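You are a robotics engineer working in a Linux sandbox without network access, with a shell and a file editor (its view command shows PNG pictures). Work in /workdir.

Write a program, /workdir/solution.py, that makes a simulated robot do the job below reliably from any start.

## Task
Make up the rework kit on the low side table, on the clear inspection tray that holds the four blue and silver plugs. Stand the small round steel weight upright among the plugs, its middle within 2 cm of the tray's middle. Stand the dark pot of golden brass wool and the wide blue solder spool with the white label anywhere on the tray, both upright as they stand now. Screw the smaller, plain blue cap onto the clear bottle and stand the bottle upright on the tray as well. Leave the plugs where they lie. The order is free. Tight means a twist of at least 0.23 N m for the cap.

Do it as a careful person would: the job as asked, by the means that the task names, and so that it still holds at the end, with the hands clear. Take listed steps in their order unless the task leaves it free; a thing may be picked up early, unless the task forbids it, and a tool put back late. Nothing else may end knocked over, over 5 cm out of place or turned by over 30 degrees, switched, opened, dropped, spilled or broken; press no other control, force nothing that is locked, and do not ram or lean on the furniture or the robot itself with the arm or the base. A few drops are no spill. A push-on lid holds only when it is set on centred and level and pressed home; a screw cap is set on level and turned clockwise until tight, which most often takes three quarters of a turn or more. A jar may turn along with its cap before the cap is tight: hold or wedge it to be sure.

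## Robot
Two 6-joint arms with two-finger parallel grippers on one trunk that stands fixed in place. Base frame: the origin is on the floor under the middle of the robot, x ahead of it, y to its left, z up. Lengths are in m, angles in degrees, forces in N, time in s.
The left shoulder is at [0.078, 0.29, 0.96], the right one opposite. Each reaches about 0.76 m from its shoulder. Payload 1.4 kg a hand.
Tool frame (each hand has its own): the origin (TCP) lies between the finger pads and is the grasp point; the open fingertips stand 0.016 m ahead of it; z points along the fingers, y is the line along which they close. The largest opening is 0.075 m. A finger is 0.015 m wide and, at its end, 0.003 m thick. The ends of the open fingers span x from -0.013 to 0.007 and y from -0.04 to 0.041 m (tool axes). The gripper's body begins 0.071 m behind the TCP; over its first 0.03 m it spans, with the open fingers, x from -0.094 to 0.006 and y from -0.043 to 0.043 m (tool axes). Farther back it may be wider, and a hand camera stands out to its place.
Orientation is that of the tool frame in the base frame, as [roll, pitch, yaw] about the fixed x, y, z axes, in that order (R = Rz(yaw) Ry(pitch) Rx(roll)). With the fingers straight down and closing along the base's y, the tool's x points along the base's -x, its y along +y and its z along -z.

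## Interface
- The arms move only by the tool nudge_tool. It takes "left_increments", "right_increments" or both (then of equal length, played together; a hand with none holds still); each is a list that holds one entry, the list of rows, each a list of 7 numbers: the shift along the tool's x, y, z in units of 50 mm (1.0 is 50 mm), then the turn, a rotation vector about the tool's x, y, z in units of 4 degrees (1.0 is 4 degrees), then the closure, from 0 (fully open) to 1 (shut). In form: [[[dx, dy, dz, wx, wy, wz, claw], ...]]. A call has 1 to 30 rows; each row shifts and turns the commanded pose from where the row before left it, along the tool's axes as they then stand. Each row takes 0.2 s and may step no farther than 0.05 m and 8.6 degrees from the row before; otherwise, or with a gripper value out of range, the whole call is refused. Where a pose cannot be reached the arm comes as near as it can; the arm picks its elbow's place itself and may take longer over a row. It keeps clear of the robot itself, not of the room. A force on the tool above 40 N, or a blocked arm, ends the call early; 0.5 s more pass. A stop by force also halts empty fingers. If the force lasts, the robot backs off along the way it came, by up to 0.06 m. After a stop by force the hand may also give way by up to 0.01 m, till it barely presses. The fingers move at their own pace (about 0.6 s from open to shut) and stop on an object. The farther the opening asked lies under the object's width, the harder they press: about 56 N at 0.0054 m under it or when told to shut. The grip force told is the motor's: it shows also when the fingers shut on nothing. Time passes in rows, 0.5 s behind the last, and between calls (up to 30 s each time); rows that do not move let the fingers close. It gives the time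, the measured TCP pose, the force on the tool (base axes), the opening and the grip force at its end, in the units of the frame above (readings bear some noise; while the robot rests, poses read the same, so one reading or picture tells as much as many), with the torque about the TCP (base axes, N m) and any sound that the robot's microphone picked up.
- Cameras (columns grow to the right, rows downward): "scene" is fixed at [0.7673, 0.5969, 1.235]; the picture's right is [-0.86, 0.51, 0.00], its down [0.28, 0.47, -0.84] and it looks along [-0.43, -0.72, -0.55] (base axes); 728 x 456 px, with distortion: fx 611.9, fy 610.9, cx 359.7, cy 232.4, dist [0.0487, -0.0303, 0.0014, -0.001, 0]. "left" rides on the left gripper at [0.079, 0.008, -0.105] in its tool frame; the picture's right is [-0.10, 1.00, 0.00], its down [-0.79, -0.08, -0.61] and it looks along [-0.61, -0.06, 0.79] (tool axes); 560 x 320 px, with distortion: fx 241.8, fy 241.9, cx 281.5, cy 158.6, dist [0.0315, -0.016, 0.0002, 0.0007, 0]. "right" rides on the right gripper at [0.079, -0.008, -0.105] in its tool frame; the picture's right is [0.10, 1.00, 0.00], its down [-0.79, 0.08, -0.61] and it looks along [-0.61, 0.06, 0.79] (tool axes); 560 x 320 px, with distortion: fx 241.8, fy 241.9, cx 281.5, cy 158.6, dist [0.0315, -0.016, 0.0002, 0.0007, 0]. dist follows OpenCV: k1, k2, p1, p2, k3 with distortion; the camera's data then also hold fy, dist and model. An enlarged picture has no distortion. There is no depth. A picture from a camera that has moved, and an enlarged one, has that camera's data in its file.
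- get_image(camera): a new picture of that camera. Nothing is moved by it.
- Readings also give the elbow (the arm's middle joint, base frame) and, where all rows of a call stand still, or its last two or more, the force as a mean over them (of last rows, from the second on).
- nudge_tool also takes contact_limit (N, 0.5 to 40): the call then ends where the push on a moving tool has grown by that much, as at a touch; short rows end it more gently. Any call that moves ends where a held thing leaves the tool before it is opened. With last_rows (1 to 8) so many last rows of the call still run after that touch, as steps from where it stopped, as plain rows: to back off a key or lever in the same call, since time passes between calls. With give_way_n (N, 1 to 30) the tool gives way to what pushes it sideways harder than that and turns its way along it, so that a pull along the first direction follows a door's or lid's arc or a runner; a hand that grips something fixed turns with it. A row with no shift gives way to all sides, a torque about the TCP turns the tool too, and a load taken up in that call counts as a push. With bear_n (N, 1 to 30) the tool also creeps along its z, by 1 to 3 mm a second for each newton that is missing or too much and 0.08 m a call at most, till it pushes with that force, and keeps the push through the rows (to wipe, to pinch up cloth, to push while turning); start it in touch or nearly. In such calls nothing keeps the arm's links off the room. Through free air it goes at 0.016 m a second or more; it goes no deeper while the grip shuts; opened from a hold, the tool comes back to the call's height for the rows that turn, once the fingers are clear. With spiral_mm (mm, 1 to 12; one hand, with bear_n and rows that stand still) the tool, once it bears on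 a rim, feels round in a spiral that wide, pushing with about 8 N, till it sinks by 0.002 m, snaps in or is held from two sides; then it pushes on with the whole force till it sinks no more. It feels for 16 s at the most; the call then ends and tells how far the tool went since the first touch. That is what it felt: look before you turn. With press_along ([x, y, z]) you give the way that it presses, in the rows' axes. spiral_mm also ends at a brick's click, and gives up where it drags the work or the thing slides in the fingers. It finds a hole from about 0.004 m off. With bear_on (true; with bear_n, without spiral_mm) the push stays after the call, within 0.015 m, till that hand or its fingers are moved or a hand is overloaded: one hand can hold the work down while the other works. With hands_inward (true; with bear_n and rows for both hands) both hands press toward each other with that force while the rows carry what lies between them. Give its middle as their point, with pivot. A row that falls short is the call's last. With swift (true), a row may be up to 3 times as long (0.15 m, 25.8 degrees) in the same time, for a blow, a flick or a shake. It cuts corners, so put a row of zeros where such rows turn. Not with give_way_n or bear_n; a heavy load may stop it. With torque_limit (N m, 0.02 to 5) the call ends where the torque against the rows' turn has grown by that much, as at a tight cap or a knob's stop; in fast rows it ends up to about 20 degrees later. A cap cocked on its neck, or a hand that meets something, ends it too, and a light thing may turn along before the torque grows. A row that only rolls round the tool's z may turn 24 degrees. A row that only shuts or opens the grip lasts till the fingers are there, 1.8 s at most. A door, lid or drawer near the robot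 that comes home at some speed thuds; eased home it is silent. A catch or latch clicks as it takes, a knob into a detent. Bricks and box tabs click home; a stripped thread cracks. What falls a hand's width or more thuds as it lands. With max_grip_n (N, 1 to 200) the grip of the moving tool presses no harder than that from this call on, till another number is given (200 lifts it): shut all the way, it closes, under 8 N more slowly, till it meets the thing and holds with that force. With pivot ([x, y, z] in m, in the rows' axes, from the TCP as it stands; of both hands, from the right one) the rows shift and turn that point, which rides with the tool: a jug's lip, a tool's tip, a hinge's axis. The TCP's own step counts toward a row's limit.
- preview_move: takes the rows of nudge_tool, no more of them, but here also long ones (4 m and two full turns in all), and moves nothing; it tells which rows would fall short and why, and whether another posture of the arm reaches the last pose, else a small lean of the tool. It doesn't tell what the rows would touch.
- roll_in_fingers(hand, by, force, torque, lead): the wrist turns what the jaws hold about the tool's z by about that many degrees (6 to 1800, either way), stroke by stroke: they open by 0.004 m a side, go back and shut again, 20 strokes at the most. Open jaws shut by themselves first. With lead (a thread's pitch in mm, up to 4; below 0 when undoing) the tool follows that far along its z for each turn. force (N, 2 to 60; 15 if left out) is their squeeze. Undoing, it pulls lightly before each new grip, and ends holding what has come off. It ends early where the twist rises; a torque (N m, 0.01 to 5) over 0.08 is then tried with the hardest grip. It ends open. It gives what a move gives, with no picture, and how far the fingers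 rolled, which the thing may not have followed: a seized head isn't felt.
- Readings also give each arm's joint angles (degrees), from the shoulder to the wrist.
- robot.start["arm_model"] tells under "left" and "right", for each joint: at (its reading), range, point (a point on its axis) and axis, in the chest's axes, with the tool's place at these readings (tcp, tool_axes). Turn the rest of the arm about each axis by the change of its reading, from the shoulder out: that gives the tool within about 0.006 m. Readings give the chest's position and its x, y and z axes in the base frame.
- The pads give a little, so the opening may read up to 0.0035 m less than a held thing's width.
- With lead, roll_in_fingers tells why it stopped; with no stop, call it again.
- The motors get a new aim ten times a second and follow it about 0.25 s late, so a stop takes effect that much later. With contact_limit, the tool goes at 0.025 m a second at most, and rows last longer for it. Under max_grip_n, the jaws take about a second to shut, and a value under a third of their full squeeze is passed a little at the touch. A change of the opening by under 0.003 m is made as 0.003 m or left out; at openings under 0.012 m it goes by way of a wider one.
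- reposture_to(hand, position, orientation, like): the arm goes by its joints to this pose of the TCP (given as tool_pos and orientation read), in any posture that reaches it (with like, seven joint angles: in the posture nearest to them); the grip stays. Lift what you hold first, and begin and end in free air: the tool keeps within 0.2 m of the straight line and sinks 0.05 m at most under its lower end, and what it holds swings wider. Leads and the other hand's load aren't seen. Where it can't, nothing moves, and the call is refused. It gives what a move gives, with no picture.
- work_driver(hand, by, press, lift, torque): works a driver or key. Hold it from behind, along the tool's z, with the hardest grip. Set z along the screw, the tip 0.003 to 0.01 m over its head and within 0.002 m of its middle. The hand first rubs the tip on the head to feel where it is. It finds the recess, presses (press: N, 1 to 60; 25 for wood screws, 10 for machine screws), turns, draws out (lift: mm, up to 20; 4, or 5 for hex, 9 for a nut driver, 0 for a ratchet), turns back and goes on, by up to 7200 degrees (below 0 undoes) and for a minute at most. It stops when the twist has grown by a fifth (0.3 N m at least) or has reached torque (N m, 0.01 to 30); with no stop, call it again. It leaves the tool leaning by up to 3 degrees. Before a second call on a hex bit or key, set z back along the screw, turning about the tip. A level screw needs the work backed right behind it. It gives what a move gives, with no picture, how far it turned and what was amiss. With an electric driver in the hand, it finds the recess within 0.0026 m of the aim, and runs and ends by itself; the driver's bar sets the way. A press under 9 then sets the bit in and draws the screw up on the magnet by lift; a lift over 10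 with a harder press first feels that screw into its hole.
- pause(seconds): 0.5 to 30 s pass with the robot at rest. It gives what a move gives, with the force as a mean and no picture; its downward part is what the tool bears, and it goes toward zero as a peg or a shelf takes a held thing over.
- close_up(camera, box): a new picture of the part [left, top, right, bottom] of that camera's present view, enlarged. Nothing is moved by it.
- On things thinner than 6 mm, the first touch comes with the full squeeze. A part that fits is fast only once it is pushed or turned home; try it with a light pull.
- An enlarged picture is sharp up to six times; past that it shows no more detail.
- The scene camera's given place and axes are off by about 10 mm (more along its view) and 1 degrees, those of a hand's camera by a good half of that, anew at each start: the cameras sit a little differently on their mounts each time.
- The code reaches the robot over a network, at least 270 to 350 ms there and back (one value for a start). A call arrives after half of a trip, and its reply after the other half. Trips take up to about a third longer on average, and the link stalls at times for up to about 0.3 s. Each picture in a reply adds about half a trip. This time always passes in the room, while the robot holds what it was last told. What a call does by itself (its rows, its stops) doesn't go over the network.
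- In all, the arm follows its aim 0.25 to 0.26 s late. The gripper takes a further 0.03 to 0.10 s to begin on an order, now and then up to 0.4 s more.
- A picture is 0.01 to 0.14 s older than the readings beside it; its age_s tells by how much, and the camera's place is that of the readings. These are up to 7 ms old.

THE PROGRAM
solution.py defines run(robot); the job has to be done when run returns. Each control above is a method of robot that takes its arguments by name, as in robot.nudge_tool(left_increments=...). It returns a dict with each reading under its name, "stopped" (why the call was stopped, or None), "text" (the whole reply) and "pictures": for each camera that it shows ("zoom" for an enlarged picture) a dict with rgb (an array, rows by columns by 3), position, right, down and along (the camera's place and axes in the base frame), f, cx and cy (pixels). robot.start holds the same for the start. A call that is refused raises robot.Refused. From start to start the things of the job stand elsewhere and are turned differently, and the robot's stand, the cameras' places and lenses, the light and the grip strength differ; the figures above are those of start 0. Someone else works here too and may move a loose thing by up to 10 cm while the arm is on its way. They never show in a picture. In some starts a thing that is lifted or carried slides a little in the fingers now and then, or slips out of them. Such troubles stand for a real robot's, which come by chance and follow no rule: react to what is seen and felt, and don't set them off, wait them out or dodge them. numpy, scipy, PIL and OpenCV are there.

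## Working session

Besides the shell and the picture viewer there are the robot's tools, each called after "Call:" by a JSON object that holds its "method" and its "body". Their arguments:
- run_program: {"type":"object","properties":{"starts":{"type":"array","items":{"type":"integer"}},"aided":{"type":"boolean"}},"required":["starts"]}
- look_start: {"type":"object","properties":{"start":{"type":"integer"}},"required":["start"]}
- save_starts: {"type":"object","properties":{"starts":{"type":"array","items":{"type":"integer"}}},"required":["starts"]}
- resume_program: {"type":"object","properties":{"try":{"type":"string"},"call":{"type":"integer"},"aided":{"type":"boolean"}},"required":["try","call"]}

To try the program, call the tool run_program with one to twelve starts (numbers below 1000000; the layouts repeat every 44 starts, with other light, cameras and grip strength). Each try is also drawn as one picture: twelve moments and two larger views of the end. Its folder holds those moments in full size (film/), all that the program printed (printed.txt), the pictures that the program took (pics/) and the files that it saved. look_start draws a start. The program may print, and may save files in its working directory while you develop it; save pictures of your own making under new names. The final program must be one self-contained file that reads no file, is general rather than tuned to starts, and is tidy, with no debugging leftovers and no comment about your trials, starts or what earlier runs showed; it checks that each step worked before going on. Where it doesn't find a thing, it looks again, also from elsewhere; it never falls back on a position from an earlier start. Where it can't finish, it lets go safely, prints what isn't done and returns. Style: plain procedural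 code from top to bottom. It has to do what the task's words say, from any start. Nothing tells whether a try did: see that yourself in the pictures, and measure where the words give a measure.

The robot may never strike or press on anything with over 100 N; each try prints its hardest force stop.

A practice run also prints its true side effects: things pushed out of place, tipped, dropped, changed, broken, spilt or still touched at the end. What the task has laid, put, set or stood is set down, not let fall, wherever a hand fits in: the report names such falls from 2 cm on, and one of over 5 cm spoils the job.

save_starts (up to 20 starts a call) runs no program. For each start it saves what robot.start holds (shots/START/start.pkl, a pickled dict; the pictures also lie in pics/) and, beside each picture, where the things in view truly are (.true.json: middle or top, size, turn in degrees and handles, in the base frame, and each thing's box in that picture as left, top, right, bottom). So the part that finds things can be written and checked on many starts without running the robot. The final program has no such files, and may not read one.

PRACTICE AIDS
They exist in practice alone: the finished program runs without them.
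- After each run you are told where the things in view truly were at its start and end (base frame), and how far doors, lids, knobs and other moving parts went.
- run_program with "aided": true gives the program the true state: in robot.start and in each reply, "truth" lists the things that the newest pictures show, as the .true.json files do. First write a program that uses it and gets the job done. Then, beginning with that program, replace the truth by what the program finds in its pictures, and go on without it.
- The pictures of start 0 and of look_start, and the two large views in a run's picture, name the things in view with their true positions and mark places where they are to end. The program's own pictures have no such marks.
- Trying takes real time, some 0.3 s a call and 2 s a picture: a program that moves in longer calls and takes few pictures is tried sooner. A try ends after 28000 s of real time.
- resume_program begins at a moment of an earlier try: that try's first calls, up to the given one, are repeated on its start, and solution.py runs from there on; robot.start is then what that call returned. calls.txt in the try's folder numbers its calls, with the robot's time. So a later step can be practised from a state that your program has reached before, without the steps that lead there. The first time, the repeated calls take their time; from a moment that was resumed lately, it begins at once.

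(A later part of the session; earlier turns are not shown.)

```bash
cd /workdir && cat src/g_act.py src/h_cap.py src/z_run.py; cat dev/dbg.py dev/x8.py dev/pl.py dev/load.py dev/build.sh
```

```text
# ----------------------------------------------------------------------------------------------
# Taking things up and setting them down
# ----------------------------------------------------------------------------------------------
def hover_over(hand, way, opening, ignore):
    """The way from which to come straight down to this one: as high over it as there is room."""
    ways = np.array([raised(way, lift) for lift in LIFTS])
    return ways[np.minimum(room(hand, ways, opening, ignore, in_transit=True), 1.3).argmax()]


def rise(hand, opening, ignore):
    return move(hand, [hover_over(hand, way_of(*true_pose(hand)), opening, ignore)], 0.012)


def come_over(hand, name, way, opening):
    """Brings the open hand over a way at a thing, and sees that the thing is still there."""
    grip(hand, opening)
    hover = hover_over(hand, way, opening, (name,))
    drawn_back = hover - np.r_[0.04 * np.sin(np.radians(way[4])) * level(np.radians(way[3])), 0, 0]
    has_room_there = room(hand, drawn_back, opening, in_transit=True) > 1.2
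    if not ((has_room_there and travel(hand, drawn_back)) or travel(hand, hover)):
        return False
    seen, unchanged = review()
    return unchanged and any(name in seen[camera] for camera in (CAMERAS if name == "capped bottle" else [hand]))


def come_down(hand, name, offset, opening):
    """Puts the open fingers around a thing. The offset is the way less the thing's foot."""
    def way():
        return offset + np.r_[place_of(name), 0, 0]

    clear = max(DRUMS[name][0][2] + 0.018 - offset[2], 0.02)
    lift = min(clear, hover_over(hand, way(), opening, (name,))[2] - way()[2])
    if move(hand, [raised(way(), lift + 0.006), raised(way(), lift)], 0.012):
        return False
    absorb(take(hand))
    settle(hand, raised(way(), lift - 0.002), 0.0015, 3)
    if move(hand, [raised(way(), 0.002)], 0.008):
        return False
    absorb(take(hand))
    settle(hand, way(), 0.002, 2)
    return np.linalg.norm(true_pose(hand)[0] - way()[:3]) < 0.006


def take_up(hand, name, way):
    """Grips a thing and lifts it. Tells whether the hand holds it."""
    offset, opening = way - np.r_[place_of(name), 0, 0], opening_for(name)
    if not come_over(hand, name, way, opening):
        return False
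    if come_down(hand, name, offset, opening) and abs(grip(hand, 0) - GRIPS[name][1]) < 0.006:
        (position, axes), foot = true_pose(hand), place_of(name)
        job["held"][name] = hand
        put(name, foot + axes[:, 1] * ((position - foot) @ axes[:, 1]), np.eye(3), [0.002, 0.001, 0.002, 0.01, 0.02, 0.01])
    else:
        grip(hand, opening)
        widen(name, [0.003, 0.003, 0, 0, 0, 0])
    rise(hand, opening, (name,))
    return name in job["held"]


def feet_on(anchor, spots):
    """Spots given in the frame of the tray or of the bottle, or else in the base frame."""
    return place_of(anchor) + spots @ axes_of(anchor).T if anchor else spots


def bring_over(hand, name, anchor, spots, costs):
    """Carries the held thing over one of the spots. Returns that spot, the lean and the skew."""
    for _ in range(3):
        for goal, lean, skew in plan_set_down(hand, name, feet_on(anchor, spots), costs):
            way = way_to_set(hand, name, feet_on(anchor, spots[goal]), lean, skew)
            if travel(hand, hover_over(hand, way, opening_for(name), ())):
                break
            if name not in job["held"]:
                return None
        else:
            return None
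        widen(name, [0.003, 0.0005, 0.003, 0.005, 0.05, 0.005])
        _, unchanged = review()
        if job["lost"] or name not in job["held"]:
            return None
        if unchanged:
            return spots[goal], lean, skew
    return None


def way_to_set(hand, name, foot, lean, skew):
    return ways_to_set(hand, name, foot[None], np.array([lean]), np.array([skew]))[0, 0, 0]


def let_go(hand, name, foot, spread):
    """Opens the fingers and lifts them off a thing that now stands at this foot."""
    del job["held"][name]
    put(name, foot, np.eye(3), spread)
    grip(hand, opening_for(name))
    rise(hand, opening_for(name), (name,))


def set_down(hand, name, anchor, spots, costs):
    """Stands the held thing on one of the spots. Tells whether it did."""
    choice = bring_over(hand, name, anchor, spots, costs)
    if choice is None:
        return False
    spot, lean, skew = choice

    def way(height):
        return way_to_set(hand, name, feet_on(anchor, spot) + height * UP, lean, skew)

    for attempt in range(3):
        for height in (0.027, 0.009)[attempt > 0:]:
            move(hand, [way(height)], 0.008)
            if name not in job["held"]:
                return False
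            absorb(take(hand))
        above, lag = feel_down(hand, way(0), 0.004)
        trace("touch %.1f %.1f" % (above * 1e3, lag * 1e3), hand, name)
        if name not in job["held"]:
            return False
        if above < 0.005 or attempt == 2:
            break
        move(hand, [raised(way_of(*true_pose(hand)), lag + 0.012)], 0.008)
        widen(name, [0.003, 0.0005, 0.003, 0.005, 0.05, 0.005])
        review()
    let_go(hand, name, np.r_[place_of(name)[:2], feet_on(anchor, spot)[2]], [0.003, 0.003, 0.001, 0.002, 0.002, 0.002])
    return True


def carry(name, anchor, spots, costs):
    """One carry of a thing to one of the spots, or to where it can be gripped anew on the way."""
    plan = plan_carry(name, feet_on(anchor, spots), costs) if len(spots) else None
    if plan is None:
        return False
    hand, way, midway = plan
    if not take_up(hand, name, way):
        job["failed grips"].setdefault(name, []).append((hand, way[4]))
        return False
    if midway is not None:
        return set_down(hand, name, None, midway[None], np.zeros(1))
    return seat_cap(hand) if anchor == "bottle" else set_down(hand, name, anchor, spots, costs)


# ----------------------------------------------------------------------------------------------
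# Capping the bottle
# ----------------------------------------------------------------------------------------------
TIGHT_TWIST = 0.5


def seat_cap(hand):
    """Lowers the held cap over the bottle's neck and lets go of it there."""
    choice = bring_over(hand, "cap", "bottle", NECK_TOP * UP[None], np.zeros(1))
    if choice is None:
        return False

    def way():
        return way_to_set(hand, "cap", feet_on("bottle", NECK_TOP * UP), 0.0, choice[2])

    move(hand, [raised(way(), 0.01)], 0.008)
    for attempt in range(14):
        if "cap" not in job["held"]:
            return False
        for view in take_all([feet_on("bottle", z * UP) for z in (0.1, 0.17)], 0.035):
            absorb(view)
        aside = np.sqrt(max(attempt - 1, 0)) * 0.001 * level(np.array(2.4 * attempt))
        above, lag = feel_down(hand, way() + np.r_[aside, 0, 0], 0.011)
        trace("peck %.1f %.1f" % (above * 1e3, lag * 1e3), hand, "cap")
        if "cap" not in job["held"]:
            return False
        if above < -0.007:
            let_go(hand, "cap", feet_on("bottle", CAP_SEAT * UP), [0.002, 0.002, 0.003, 0.02, 0.02, 0.002])
            return True
        move(hand, [raised(way_of(*true_pose(hand)), lag + 0.008)], 0.008)
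        widen("bottle", [0.001, 0.001, 0, 0, 0, 0])
        widen("cap", [0.0007, 0.0002, 0.0007, 0.005, 0.02, 0.005])
    return False


def cap_is_seated():
    if not {"cap", "bottle"} <= set(standing()):
        return False
    return np.linalg.norm(place_of("cap") - feet_on("bottle", CAP_SEAT * UP)) < 0.007


def turn_cap(capper, holder, first, last):
    """Turns the cap stroke by stroke till both wrists feel that it is tight. The ways are from the foot."""
    def twist():
        return (job["reading"][capper + "_moment"][2] - job["reading"][holder + "_moment"][2]) / 2

    is_stiff = False
    for _ in range(int(900 / (first[3] - last[3]))):
        start = first + np.r_[place_of("capped bottle"), 0, 0]
        settle(capper, start, 0.0015, 2)
        if abs(grip(capper, 0) - GRIPS["cap"][1]) > 0.005:
            return False
        idle, gone, stroke = twist(), 0.0, first[3] - last[3]
        for _ in range(30):
            # A stop on torque lets the wrist go slack, so the last part is turned in short steps without one.
            angles = gone + (np.array([2.0, 4.0]) if is_stiff else np.arange(stroke - gone, 0, -3)[::-1])
            stopped = move(capper, start - np.outer(angles, [0, 0, 0, 1, 0]), **({} if is_stiff else {"torque_limit": 0.3}))
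            turned = (start[3] - way_of(*true_pose(capper))[3] + 180) % 360 - 180 - gone
            gone, job["turned"] = gone + turned, job["turned"] + turned
            print("   turned %.0f twist %.2f idle %.2f" % (job["turned"], twist(), idle), bool(stopped))
            if min(twist(), twist() - idle) > TIGHT_TWIST:
                move(capper, [way_of(*true_pose(capper)) + [0, 0, 0, 4, 0]])
                return True
            is_stiff = bool(stopped) or twist() > 0.2 or (is_stiff and turned < 2)
            if gone > stroke - 3:
                break
        grip(capper, STROKE_OPENING)
        move(capper, start - np.outer(np.linspace(gone, 0, 6)[1:], [0, 0, 0, 1, 0]))
    return False


def tighten():
    """One hand holds the bottle's body while the other screws the cap down."""
    name = "capped bottle"
    _, capper, *ways = plan_hold(place_of(name))
    holder = other_hand(capper)
    hold, first, last = ways - np.r_[place_of(name), 0, 0]
    if not come_over(holder, name, ways[0], FULL_OPENING):
        return False
    if come_down(holder, name, hold, FULL_OPENING) and abs(grip(holder, 0) - 2 * DRUMS[name][0][0]) < 0.006:
        widen(name, [0.002, 0.002, 0, 0.01, 0.01, 0])
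        if come_over(capper, name, first + np.r_[place_of(name), 0, 0], STROKE_OPENING):
            job["tight"] = come_down(capper, name, first, STROKE_OPENING) and turn_cap(capper, holder, first, last)
            grip(capper, STROKE_OPENING)
            rise(capper, STROKE_OPENING, (name,))
        park(capper)
    grip(holder, FULL_OPENING)
    rise(holder, FULL_OPENING, (name,))
    put(name, place_of(name), np.eye(3), [0.004, 0.004, 0.0003, 0.002, 0.002, 0.002])
    return job["tight"]


def cap_bottle():
    """The next step toward a tight cap: make room for both hands, seat the cap, or tighten it."""
    bottle = "capped bottle" if "capped bottle" in job["known"] else "bottle"
    if plan_hold(place_of(bottle))[0] > 0:
        return tighten() if bottle == "capped bottle" else carry("cap", "bottle", CAP_SEAT * UP[None], np.zeros(1))
    if bottle == "bottle" or job["turned"] > 120:
        return carry(bottle, None, *capping_spots(bottle))
    put("bottle", place_of(bottle), np.eye(3), [0.002] * 6)
    put("cap", place_of(bottle) + CAP_SEAT * UP, np.eye(3), [0.002] * 6)
    job["known"].remove(bottle)
    spots = free_spots("cap")
    return carry("cap", None, spots, np.zeros(len(spots)))


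# ----------------------------------------------------------------------------------------------
# The job
# ----------------------------------------------------------------------------------------------
KIT = ("weight", "pot", "spool", "capped bottle")


def is_placed(name):
    if not {name, "tray"} <= set(standing()):
        return False
    offset = abs((place_of(name) - place_of("tray")) @ axes_of("tray"))[:2]
    return np.linalg.norm(offset) < 0.016 if name == "weight" else (offset < TRAY_HALF - DRUMS[name][0][0]).all()


def steps_left():
    steps = [name for name in KIT[:3] if not is_placed(name)]
    return steps + (["cap"] if not job["tight"] else [] if is_placed("capped bottle") else ["capped bottle"])


def free_hands():
    """Sets down on the table whatever a hand still holds, and draws both hands back."""
    for name, hand in list(job["held"].items()):
        spots = free_spots(name)
        if len(spots):
            set_down(hand, name, None, spots, 3 * np.linalg.norm(spots - place_of(name), axis=1))
    for hand in sorted(HANDS, key=lambda side: -true_pose(side)[0][0]):
        if not load_of(hand):
            park(hand)
            if job["claw"][hand] > 0:
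                grip(hand, FULL_OPENING)


def take_stock():
    """Brings the estimate of where everything stands up to date."""
    review()
    find_lost()
    if cap_is_seated():
        put("capped bottle", place_of("bottle"), np.eye(3), [0.002, 0.002, 0.0003, 0.002, 0.002, 0.002])
        job["known"] -= {"cap", "bottle"}


def do_step(step):
    if step == "cap":
        return cap_bottle()
    later = [name for name in KIT if name != step and not is_placed(name)]
    return carry(step, "tray", *goal_spots(step, later))


def run(robot):
    job.clear()
    job.update({"failed grips": {}, "table points": []}, robot=robot, reading=robot.start, tight=False, turned=0.0,
               lean={hand: np.zeros(6) for hand in HANDS}, claw=dict.fromkeys(HANDS, 0.0), random=np.random.default_rng(0))
    reset_estimate()
    survey(robot.start)
    failures = dict.fromkeys((*KIT, "cap"), 0)
    for _ in range(30):
        steps = [step for step in steps_left() if failures[step] < 6]
        if not steps or job["lost"] or job["held"]:
            break
        step = min(steps, key=lambda step: failures[step] // 2 + 2 * (step == "capped bottle"))
        failures[step] += not do_step(step)
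        free_hands()
        take_stock()
    print("Not done:", steps_left())


# ---- development only ----
import pickle, time
np.set_printoptions(linewidth=200, suppress=True, precision=1)
NM={'test weight':'weight','brass wool pot':'pot','solder spool':'spool','brine bottle':'bottle','cap':'cap','parts tray':'tray','inspection machine take-up spool':'reel'}
LOG=[]; TRUTH={}
class Spy:
    def __init__(self, robot):
        self.robot=robot; self.start=robot.start; self.Refused=robot.Refused; self.n=0; self.note(robot.start)
    def note(self, r):
        for t in r.get('truth') or []:
            if t['name'] in NM: TRUTH[NM[t['name']]]=dict(t,n=self.n)
    def __getattr__(self, name):
        def f(**k):
            r=getattr(self.robot,name)(**k); self.n+=1; self.note(r)
            if name=='close_up': self.pic=r['pictures']['zoom']
            if r.get('stopped') and 'torque grew' not in r['stopped']: print('#%d STOP'%self.n,r['stopped'])
            if name!='close_up' and ('heard' in r['text'] or 'sound' in r['text']): print('#%d'%self.n,[l for l in r['text'].split('\n') if 'heard' in l or 'sound' in l])
            return r
        return f
def foot(name):
    t=TRUTH[name]; return np.array(t['centre'][:2]+[t['centre'][2]-t['size'][2]/2])
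def errs():
    return ' '.join('%s%s'%(n[:3],((place_of(n)-foot(n.split()[-1]))*1e3).round().astype(int)) for n in THINGS if n in job['known'] and n.split()[-1] in TRUTH)
def tell(*names):
    for n in names:
        t=TRUTH[n]; print('   true',n,t['centre'],'yaw',t.get('yaw'),'tilt',t.get('tilt'),'age',job['robot'].n-t['n'])
def state(hand,tag=''):
    r=job['reading']; p,R=true_pose(hand)
    print('#%d'%job['robot'].n,tag,hand,'tcp',p*1e3,'F',r[hand+'_contact_force'],'M',r[hand+'_moment'],'w',r[hand+'_grip_width'],r[hand+'_grasp_force'])
def trace(tag,hand,name):
    ref='bottle' if name=='cap' else 'tray'
    print('#%d'%job['robot'].n,tag,name,'est',(place_of(name)-place_of(ref))*1e3, 'true',(foot(name.split()[-1])-foot(ref))*1e3 if TRUTH else '','F',job['reading'][hand+'_contact_force'])
def keep(view,names=None,tag=''):
    return
    im=np.clip(view['colour'],0,255).astype(np.uint8); im[view['covered']>0]//=2
    rows,pixels,normals,scale,depth,slopes,owner=predict(view,names or list(job['known']))
    for q in pixels: cv2.circle(im,np.round(q).astype(int).tolist(),1,(255,0,0),-1)
    cv2.imwrite('k%03d_%s%s.jpg'%(job['robot'].n,view['camera'],tag),im[:,:,::-1])
def traced(name,show=None):
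    f=globals()[name]
    def g(*a,**k):
        n=job['robot'].n; t=time.process_time(); r=f(*a,**k)
        print('#%d-%d %s(%s) -> %s %.0fs %s'%(n,job['robot'].n,name,' '.join(str(x) if isinstance(x,str) else str(x*[1e3,1e3,1e3,1,1]//1) for x in a if isinstance(x,str) or getattr(x,'shape',0)==(5,)),show(r) if show else r,time.process_time()-t,errs() if name in('review','survey') else ''))
        return r
    globals()[name]=g
traced('review',lambda r:'%s %s'%(r[1],' '.join(c[0]+':'+''.join(sorted(n[0] if n!='capped bottle' else 'B' for n in s)) for c,s in r[0].items())))
for _n in('survey','take_up','set_down','come_down','seat_cap','travel','do_step','tighten'): traced(_n)
traced('search_machine',lambda r:'%.2f %s %.1f'%(r[0],(r[1]+turn(UP*r[2])@REEL)*1e3,np.degrees(r[2])))
def begin(robot):
    job.clear(); job.update({'failed grips':{},'table points':[]},tight=False,turned=0.0,robot=Spy(robot),reading=robot.start,lean={h:np.zeros(6) for h in HANDS},claw={h:0.0 for h in HANDS},random=np.random.default_rng(0)); reset_estimate()
def snapshot(tag):
    pickle.dump({k:v for k,v in job.items() if k not in('robot','reading')},open(tag+'.pkl','wb'))
_run=run
def run(robot):
    try: _run(Spy(robot))
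    finally: snapshot('end')
_survey=survey
def survey(start):
    _survey(start); snapshot('survey')
_ts=take_stock
def take_stock():
    _ts(); pickle.dump({k:v for k,v in job.items() if k not in('robot','reading')},open('s%d.pkl'%job['robot'].n,'wb'))
_take=take
def take(*a,**k):
    v=_take(*a,**k); v['n']=job['robot'].n; p=dict(job['robot'].pic); p['rgb']=cv2.imencode('.jpg',p['rgb'],[cv2.IMWRITE_JPEG_QUALITY,95])[1]; v['raw']=p; return v
_absorb=absorb
VIEWS=open('views.pkl','wb'); SC=open('scores.txt','w')
def absorb(view):
    before=pickle.dumps({k:v for k,v in job.items() if k not in('robot','reading')})
    r=_absorb(view)
    if 'raw' in view:
        pickle.dump(dict(n=view['n'],camera=view['camera'],pic=view.pop('raw'),job=before,after=job['state'],reading={k:v for k,v in job['reading'].items() if k not in('pictures','text')},truth=dict(TRUTH)),VIEWS); VIEWS.flush()
        SC.write('%d %s %s\n'%(view['n'],view['camera'],' '.join('%s%s:%.2f/%.1f'%('+' if n in r else '-',n.replace('capped ','C')[:3],*where_seen(view,n)[:2]) for n in THINGS if n in job['known']))); SC.flush()
    return r
_print=print; LOGF=open('log.txt','w')
def print(*a,**k):
    _print(*a,file=LOGF,flush=True)
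    if not str(a[0]).startswith(('#',' ')) or 'STOP' in str(a[0]): _print(*a)
def shot(tag=''):
    job['robot'].close_up(camera='scene',box=[0,0,728,456]); c,b=TRUTH['cap'],TRUTH['bottle']
    print('#',tag,'rel',(np.array(c['centre'])-b['centre']+[0,0,.055])*1e3,'tilt',c['tilt'],'bot',b['centre'],b['tilt'],'est',(place_of('cap')-place_of('bottle'))*1e3,'F',job['reading'][HAND+'_contact_force'])
def run(robot):
    global HAND
    restore(robot); hand=HAND=job['held']['cap']
    skew=way_of(*true_pose(hand)); skew=skew[3]-bearing(hand,skew)
    def way(lean=0.,ahead=0.,z=0.,aside=np.zeros(3)):
        w=way_to_set(hand,'cap',feet_on('bottle',NECK_TOP*UP)+aside,lean,skew)
        w[2]+=z-DRUMS['cap'][0][0]*abs(np.sin(np.radians(lean)))
        w[:3]+=ahead*level(np.radians(w[3])); return w
    for k in range(8):
        L=14.*(1 if k%2==0 else -1); s=-np.sign(L)
        aside=0.002*level(np.array(k*np.pi/4*3))
        move(hand,[way(L,s*.0035,.016,aside)],0.008)
        for v in take_all([feet_on("bottle", z * UP) for z in (0.1, 0.17)], 0.035): absorb(v)
        move(hand,[way(L,s*.0035,.008,aside)],0.008)
        move(hand,[way(L,s*.0035,-.0005,aside)],0.008); shot('down %d'%L)
        move(hand,[way(L,-s*.003,-.002,aside)],0.008); shot('pull')
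        move(hand,[way(L/2,-s*.003,-.004,aside)],0.008); shot('half')
        move(hand,[way(0,-s*.002,-.007,aside)],0.008); shot('level')
        move(hand,[way(0,0,-.009)],0.008); shot('in')
        move(hand,[way(0,0,.03)],0.008)
        widen("bottle", [0.002, 0.002, 0, 0, 0, 0]); widen("cap", [0.001, 0.0002, 0.001, 0.005, 0.05, 0.005]); review(); shot('out')
        if job['lost']: break
from load import *
D={d['s']:d['M'] for d in pickle.load(open('/workdir/dev/m1.pkl','rb'))}
REELS={1:(735,85),2:(735,85),14:(735,85),15:(685,130),17:(685,235),19:(635,85),20:(534,144),21:(635,80),25:(785,135),27:(785,135),29:(735,80),31:(735,80),32:(735,190),33:(635,85),37:(790,335),43:(785,135),4:(635,30),9:(635,30),23:(537,85),28:(537,85),30:(635,30)}
def setup(s):
    d=start(s); T=tw(truth(s)); fresh({k:v for k,v in d.items() if k!='pictures'})
    for n,(p,yaw) in T.items(): put(n,p,turn(UP*np.radians(yaw)) if n=='tray' else np.eye(3))
    job['table points']=[T[n][0] for n in T]
    R=turn(UP*(np.radians(T['cap'][1])+np.pi)); reel=D[s][0] if D[s] else np.r_[REELS[s],0]/1e3
    job['machine']=(reel-R@(REEL*[1,1,0]),R); return T
def why(hand,way,opening,ignore=()):
    p,R=pose_of(way[None]); a=posture(hand,p,R)[0][0]
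    j=(np.minimum(a-JOINT_RANGES[0],JOINT_RANGES[1]-a)/JOINT_MARGINS); best=(j.min(),'J%d'%(j.argmin()+1))
    c,r=arm_spheres(hand,p,R,opening); c=c[0]
    for i,(middle,frame,half,margin,rnd) in enumerate(obstacles(ignore)):
        over=abs((c-middle)@frame)
        over=(np.column_stack([np.hypot(over[:,0],over[:,1]),over[:,2]])-half[1:]) if rnd else over-half
        g=np.linalg.norm(np.maximum(over,0),axis=1)+np.minimum(over.max(1),0)-r
        if g.min()/margin<best[0]: best=(g.min()/margin,'o%d/s%d'%(i,g.argmin()-len(r)))
    return '%.1f:%s'%best
import glob,types,sys,pickle,json,numpy as np,cv2,time
np.set_printoptions(linewidth=200,suppress=True,precision=2)
src=''.join(open(f).read() for f in sorted(glob.glob('/workdir/src/[a-y]_*.py')))
open('/tmp/all.py','w').write(src)
exec(compile(src,'/tmp/all.py','exec'))
from u import start,truth
NM={'test weight':'weight','brass wool pot':'pot','solder spool':'spool','brine bottle':'bottle','cap':'cap','parts tray':'tray'}
_mv=make_view
def make_view(camera,picture):
    v=_mv(camera,picture); rgb=picture['rgb']
    if 'dist' in picture:
        f=picture['f']; rgb=cv2.undistort(rgb,np.array([[f,0,picture['cx']],[0,picture['fy'],picture['cy']],[0,0,1]]),np.array(picture['dist'],float),None,np.array([[f,0,picture['cx']],[0,f,picture['cy']],[0,0,1]]))
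    v['colour']=rgb*(170/max(np.percentile(rgb.mean(2),90),60)); return v
def tw(tr):
    tr=tr.values() if isinstance(tr,dict) else tr
    return {NM[t['name']]:(np.array(t['centre'][:2]+[t['foot_top_z'][0]]),t['yaw']) for t in tr if t['name'] in NM}
def fresh(reading):
    job.clear(); job.update(reading=reading,lost=set(),barred={}); job['failed grips']={}; job['random']=np.random.default_rng(0); reset_estimate()
def draw(view,names,k=1):
    im=np.clip(view['colour'],0,255).astype(np.uint8); im[view['covered']>0]//=2; im[view['covered']>0,0]+=30
    im=cv2.resize(im,None,fx=k,fy=k,interpolation=cv2.INTER_CUBIC)
    if not names: return im
    rows,pixels,normals,scale,depth,slopes,owner=predict(view,names)
    if not len(rows): return im
    off,ok=edge_offsets(view,rows,pixels,normals,scale,2)
    for q,o,g in zip(pixels,off,ok): cv2.circle(im,np.round((q+.5)*k-.5).astype(int).tolist(),1,(0,255,0) if abs(o)<1.2 and g else (255,0,0),-1)
    return im
def sheet(ims,cols,path='/tmp/a.png',k=1):
    h=max(i.shape[0] for i in ims); w=max(i.shape[1] for i in ims); W=np.zeros((h*((len(ims)+cols-1)//cols),w*cols,3),np.uint8)
    for j,i in enumerate(ims): W[j//cols*h:j//cols*h+i.shape[0],j%cols*w:j%cols*w+i.shape[1]]=i
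    cv2.imwrite(path,cv2.resize(W,None,fx=k,fy=k,interpolation=cv2.INTER_AREA)[:,:,::-1])
#!/bin/bash
cd /workdir; cat src/[a-z]_*.py dev/dbg.py "$@" > solution.py
if [ -n "$SNAP" ]; then python - <<P >> solution.py
import base64,zlib
print('def restore(robot):\n    import base64,zlib\n    begin(robot); job.update(pickle.loads(zlib.decompress(base64.b64decode(%r))))'%base64.b64encode(zlib.compress(open('$SNAP','rb').read())))
P
fi
python -c "import ast;ast.parse(open('solution.py').read())"; wc -l solution.py
```

View /workdir/start0/pics/000_scene.png

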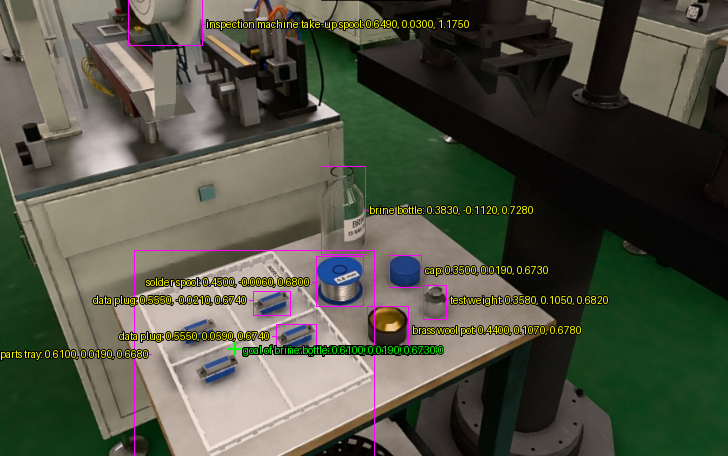

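```bash
cd /workdir && ls runs | tail -30; cat dev/p1.py dev/m9.py dev/p7.py dev/rv.py dev/u.py; diff <(cat bak/src_2025/c_body.py) src/c_body.py | head -5
```

```text
020_start0
021_start0
022_start0
022_start5
023_start1
023_start15
023_start16
023_start19
023_start20
023_start24
023_start3
023_start30
023_start32
023_start37
023_start4
023_start6
024_start30
025_start30
026_start14
026_start17
026_start2
026_start21
026_start25
026_start27
026_start29
026_start31
026_start33
026_start4
026_start43
026_start9
from pl import *
def setpose(h,way):
    p,R=motor_pose(h,*pose_of(way)); job['reading'][h+'_tool_pos']=p; job['reading'][h+'_orientation']=Rotation.from_matrix(R).as_euler('xyz',degrees=True)
def go(h,way,tag=''):
    r=plan_route(h,way); setpose(h,way); return '' if r is not None else ' NR(%s%s)'%(h[0],tag)
PARK={}
def park(h):
    if PARK.get(h): return ''
    PARK[h]=True
    return go(h,parking_ways(h)[0],'p')
def hover(h,way,op,ign):
    w=np.array([raised(way,l) for l in LIFTS]); r=room(h,w,op,ign,in_transit=True); return w[np.argmax(np.minimum(r,1.2))]
def carry(name,goals,costs,ignore=()):
    out=''
    for k in range(3):
        plan=plan_carry(name,goals,costs) if len(goals) else None
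        if plan is None: return out+' %s:NONE'%name
        h,a,spot=plan; out+=park(other_hand(h)); PARK[h]=False; op=job['reading'][h+'_grip_width']=opening_for(name)
        ra=room(h,a[None],op,(name,),in_transit=True)[0]; ha=hover(h,a,op,(name,))
        out+=go(h,ha,'a'); setpose(h,a); p=place_of(name); job['held'][name]=h; put(name,p); setpose(h,ha); job['reading'][h+'_grip_width']=GRIPS[name][1]
        G,C=(goals,costs) if spot is None else (spot[None],np.zeros(1))
        ch=plan_set_down(h,name,G,C)
        if not ch: del job['held'][name]; put(name,p); return out+' %s:NOSET'%name
        g,lean,skew=ch[0]; b=ways_to_set(h,name,G[g][None],np.array([lean]),np.array([skew]))[0,0,0]
        rb=column_room(h,b[None],op,(name,*ignore))[0]; hb=hover(h,b,op,(name,*ignore))
        out+=go(h,hb,'b'); del job['held'][name]; put(name,G[g]); setpose(h,hb)
        out+=' %s%s:%s%d%s(%.1f,%.1f%s)'%(name[:2] if name!='capped bottle' else 'CB','' if spot is None else '*',h[0],a[4],'%+d'%lean if lean else '',ra,rb,' c%.1f'%C[g] if C[g]>.05 else '')
        if spot is None: return out
    return out+' LOOP'
for s in (range(int(sys.argv[1]),44,2) if len(sys.argv)==2 else map(int,sys.argv[2:])):
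    T=setup(s); t=time.time(); PARK.clear(); out=park('left')+park('right')
    L=['weight','pot','spool','capped bottle']
    for i,n in enumerate(L[:3]):
        sp,c=tray_spots(n,L[i+1:]); out+=carry(n,on_tray(sp),c)
    m=max(plan_hold(place_of('bottle'),h)[0] for h in HANDS)
    if m<0:
        sp,c=capping_spots('bottle'); out+=' [%d]'%len(sp)
        if len(sp): out+=carry('bottle',sp,c)
    out+=carry('cap',(place_of('bottle')+CAP_SEAT*UP)[None],np.zeros(1))
    put('capped bottle',place_of('bottle')); job['known']-={'cap','bottle'}
    (m,hold,a,b),h=max(((plan_hold(place_of('capped bottle'),h),h) for h in HANDS),key=lambda x:x[0][0])
    if hold is None: out+=' NOHOLD'
    else:
        o=other_hand(h); out+=' H%s%.1f/%d/%d %d..%d'%(h[0],m,hold[4],hold[3]-bearing(o,hold),a[3]-bearing(h,a),b[3]-bearing(h,b))
        job['reading'][o+'_grip_width']=.075; job['reading'][h+'_grip_width']=STROKE_OPENING; hh=hover(o,hold,.075,('capped bottle',))
        out+=park(h)+go(o,hh,'h'); setpose(o,hold); PARK.clear(); out+=go(h,raised(a,.035),'t')+park(h); setpose(o,hh)
    sp,c=tray_spots('capped bottle',[]); out+=carry('capped bottle',on_tray(sp),c)
    print(s,out.replace('(2.5,2.5)',''),'%.0fs'%(time.time()-t),flush=True)
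from rv import *
import pl
def allviews(run,upto=99):
    s=int(run.split('start')[1]); d=start(s%44); vs=[]
    for r in records(run):
        if r['n']<=upto: v=view_of(r,True); cover_robot(v); v['pose0']=camera_pose(v); vs.append(v)
    if s<44:
        keep=job['reading']; job['reading']=d
        v0=[make_view(c,d['pictures'][c]) for c in CAMERAS]
        for v in v0: cover_robot(v)
        vs=v0+vs; job['reading']=keep
    return vs
def show(v,M):
    im=np.clip(v['colour'],0,255).astype(np.uint8)
    for (o,R),col in zip(M,((255,0,0),(0,255,255))):
        rows=placed(machine_outline(),o,R); pts=np.vstack([rows[:,:3],o+TAPE@R.T,o+(REEL+.105*np.array([(np.cos(a),0,np.sin(a)) for a in np.arange(0,6.3,.3)]))@R.T])
        q,dp=project(v,pts)
        for p in q[dp>.05]: cv2.circle(im,np.round(p).astype(int).tolist(),2,col,-1)
    return cv2.resize(im,(560,320))
if __name__=='__main__':
    ims=[]
    for run in sys.argv[1:]:
        vs=allviews(run,9); M=[pickle.load(open('/workdir/runs/%s/survey.pkl'%run,'rb'))['machine']]
        ims+=[show(v,M) for v in vs]
    sheet(ims,3,k=.8)
from pl import *
def live(run,f='survey'):
    s=int(run.split('start')[1])%44; d=start(s); job.clear(); job.update(pickle.load(open('/workdir/runs/%s/%s.pkl'%(run,f),'rb')),reading={k:v for k,v in d.items() if k!='pictures'})
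if __name__=='__main__':
  for run in sys.argv[1:]:
    live(run); print(run, place_of('weight'), place_of('tray'), job['machine'][0])
    for hand in HANDS:
        print(hand,'pick',best_ways(hand,'weight',place_of('weight')[None],('weight',))[0][0])
        g=on_tray(goal_spots('weight',[])[0])
        print(hand,'put',set_down_merits(hand,'weight',g,('weight',)).max(0))
        w=ways_at(hand,g[:1]+GRIPS['weight'][0]*UP,TILTS[3:8],SKEWS[2:-2])[0]
        for row in w: print('  ',row[0,4],' '.join('%-14s'%why(hand,x,opening_for('weight'),('weight',)) for x in row))
from load import *
def records(run):
    f=open('/workdir/runs/%s/views.pkl'%run,'rb')
    while True:
        try: yield pickle.load(f)
        except EOFError: return
def view_of(rec,after=False):
    job.clear(); job.update(pickle.loads(rec['job']),reading=rec['reading'])
    if after: job['state']=rec['after']
    p=dict(rec['pic']); p['rgb']=cv2.imdecode(p['rgb'],1); v=make_view(rec['camera'],p); return v
if __name__=='__main__':
    ims=[]; want=list(map(int,sys.argv[2:]))
    for rec in records(sys.argv[1]):
        if rec['n'] in want:
            v=view_of(rec,True); cover_robot(v); im=draw(v,[n for n in THINGS if n in job['known']]); im=cv2.resize(im,(560,320)); cv2.putText(im,'%d %s'%(rec['n'],rec['camera']),(5,20),0,.6,(255,255,0),2); ims.append(im)
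    sheet(ims,2)
import json,pickle,numpy as np,cv2
def start(s): return pickle.load(open(f'/workdir/shots/{s}/start.pkl','rb'))
def truth(s):
    th={}
    for c in ['scene','left','right']:
        for t in json.load(open(f'/workdir/shots/{s}/pics/000_{c}.true.json'))['things']: th[t['name']]=t
    return th
def proj(p,X):
    R=np.array([p['right'],p['down'],p['along']]); c=(np.asarray(X)-p['position'])@R.T
    x=c[...,0]/c[...,2]; y=c[...,1]/c[...,2]
    if 'dist' in p:
        k1,k2,p1,p2,k3=p['dist']; r=x*x+y*y; g=1+k1*r+k2*r*r
        x,y=x*g+2*p1*x*y+p2*(r+2*x*x), y*g+p1*(r+2*y*y)+2*p2*x*y
    return np.stack([p['f']*x+p['cx'],p.get('fy',p['f'])*y+p['cy']],-1)
68,79d67
< def tray_blocks():
<     pose, (a, b) = (place_of("tray"), axes_of("tray")), TRAY_HALF
<     blocks = [block((-a, -b, 0), (a, b, TRAY_FLOOR), 0.002, *pose),
<               block((-a, -0.002, 0), (a, 0.002, TRAY_RIBS), 0.002, *pose),
```

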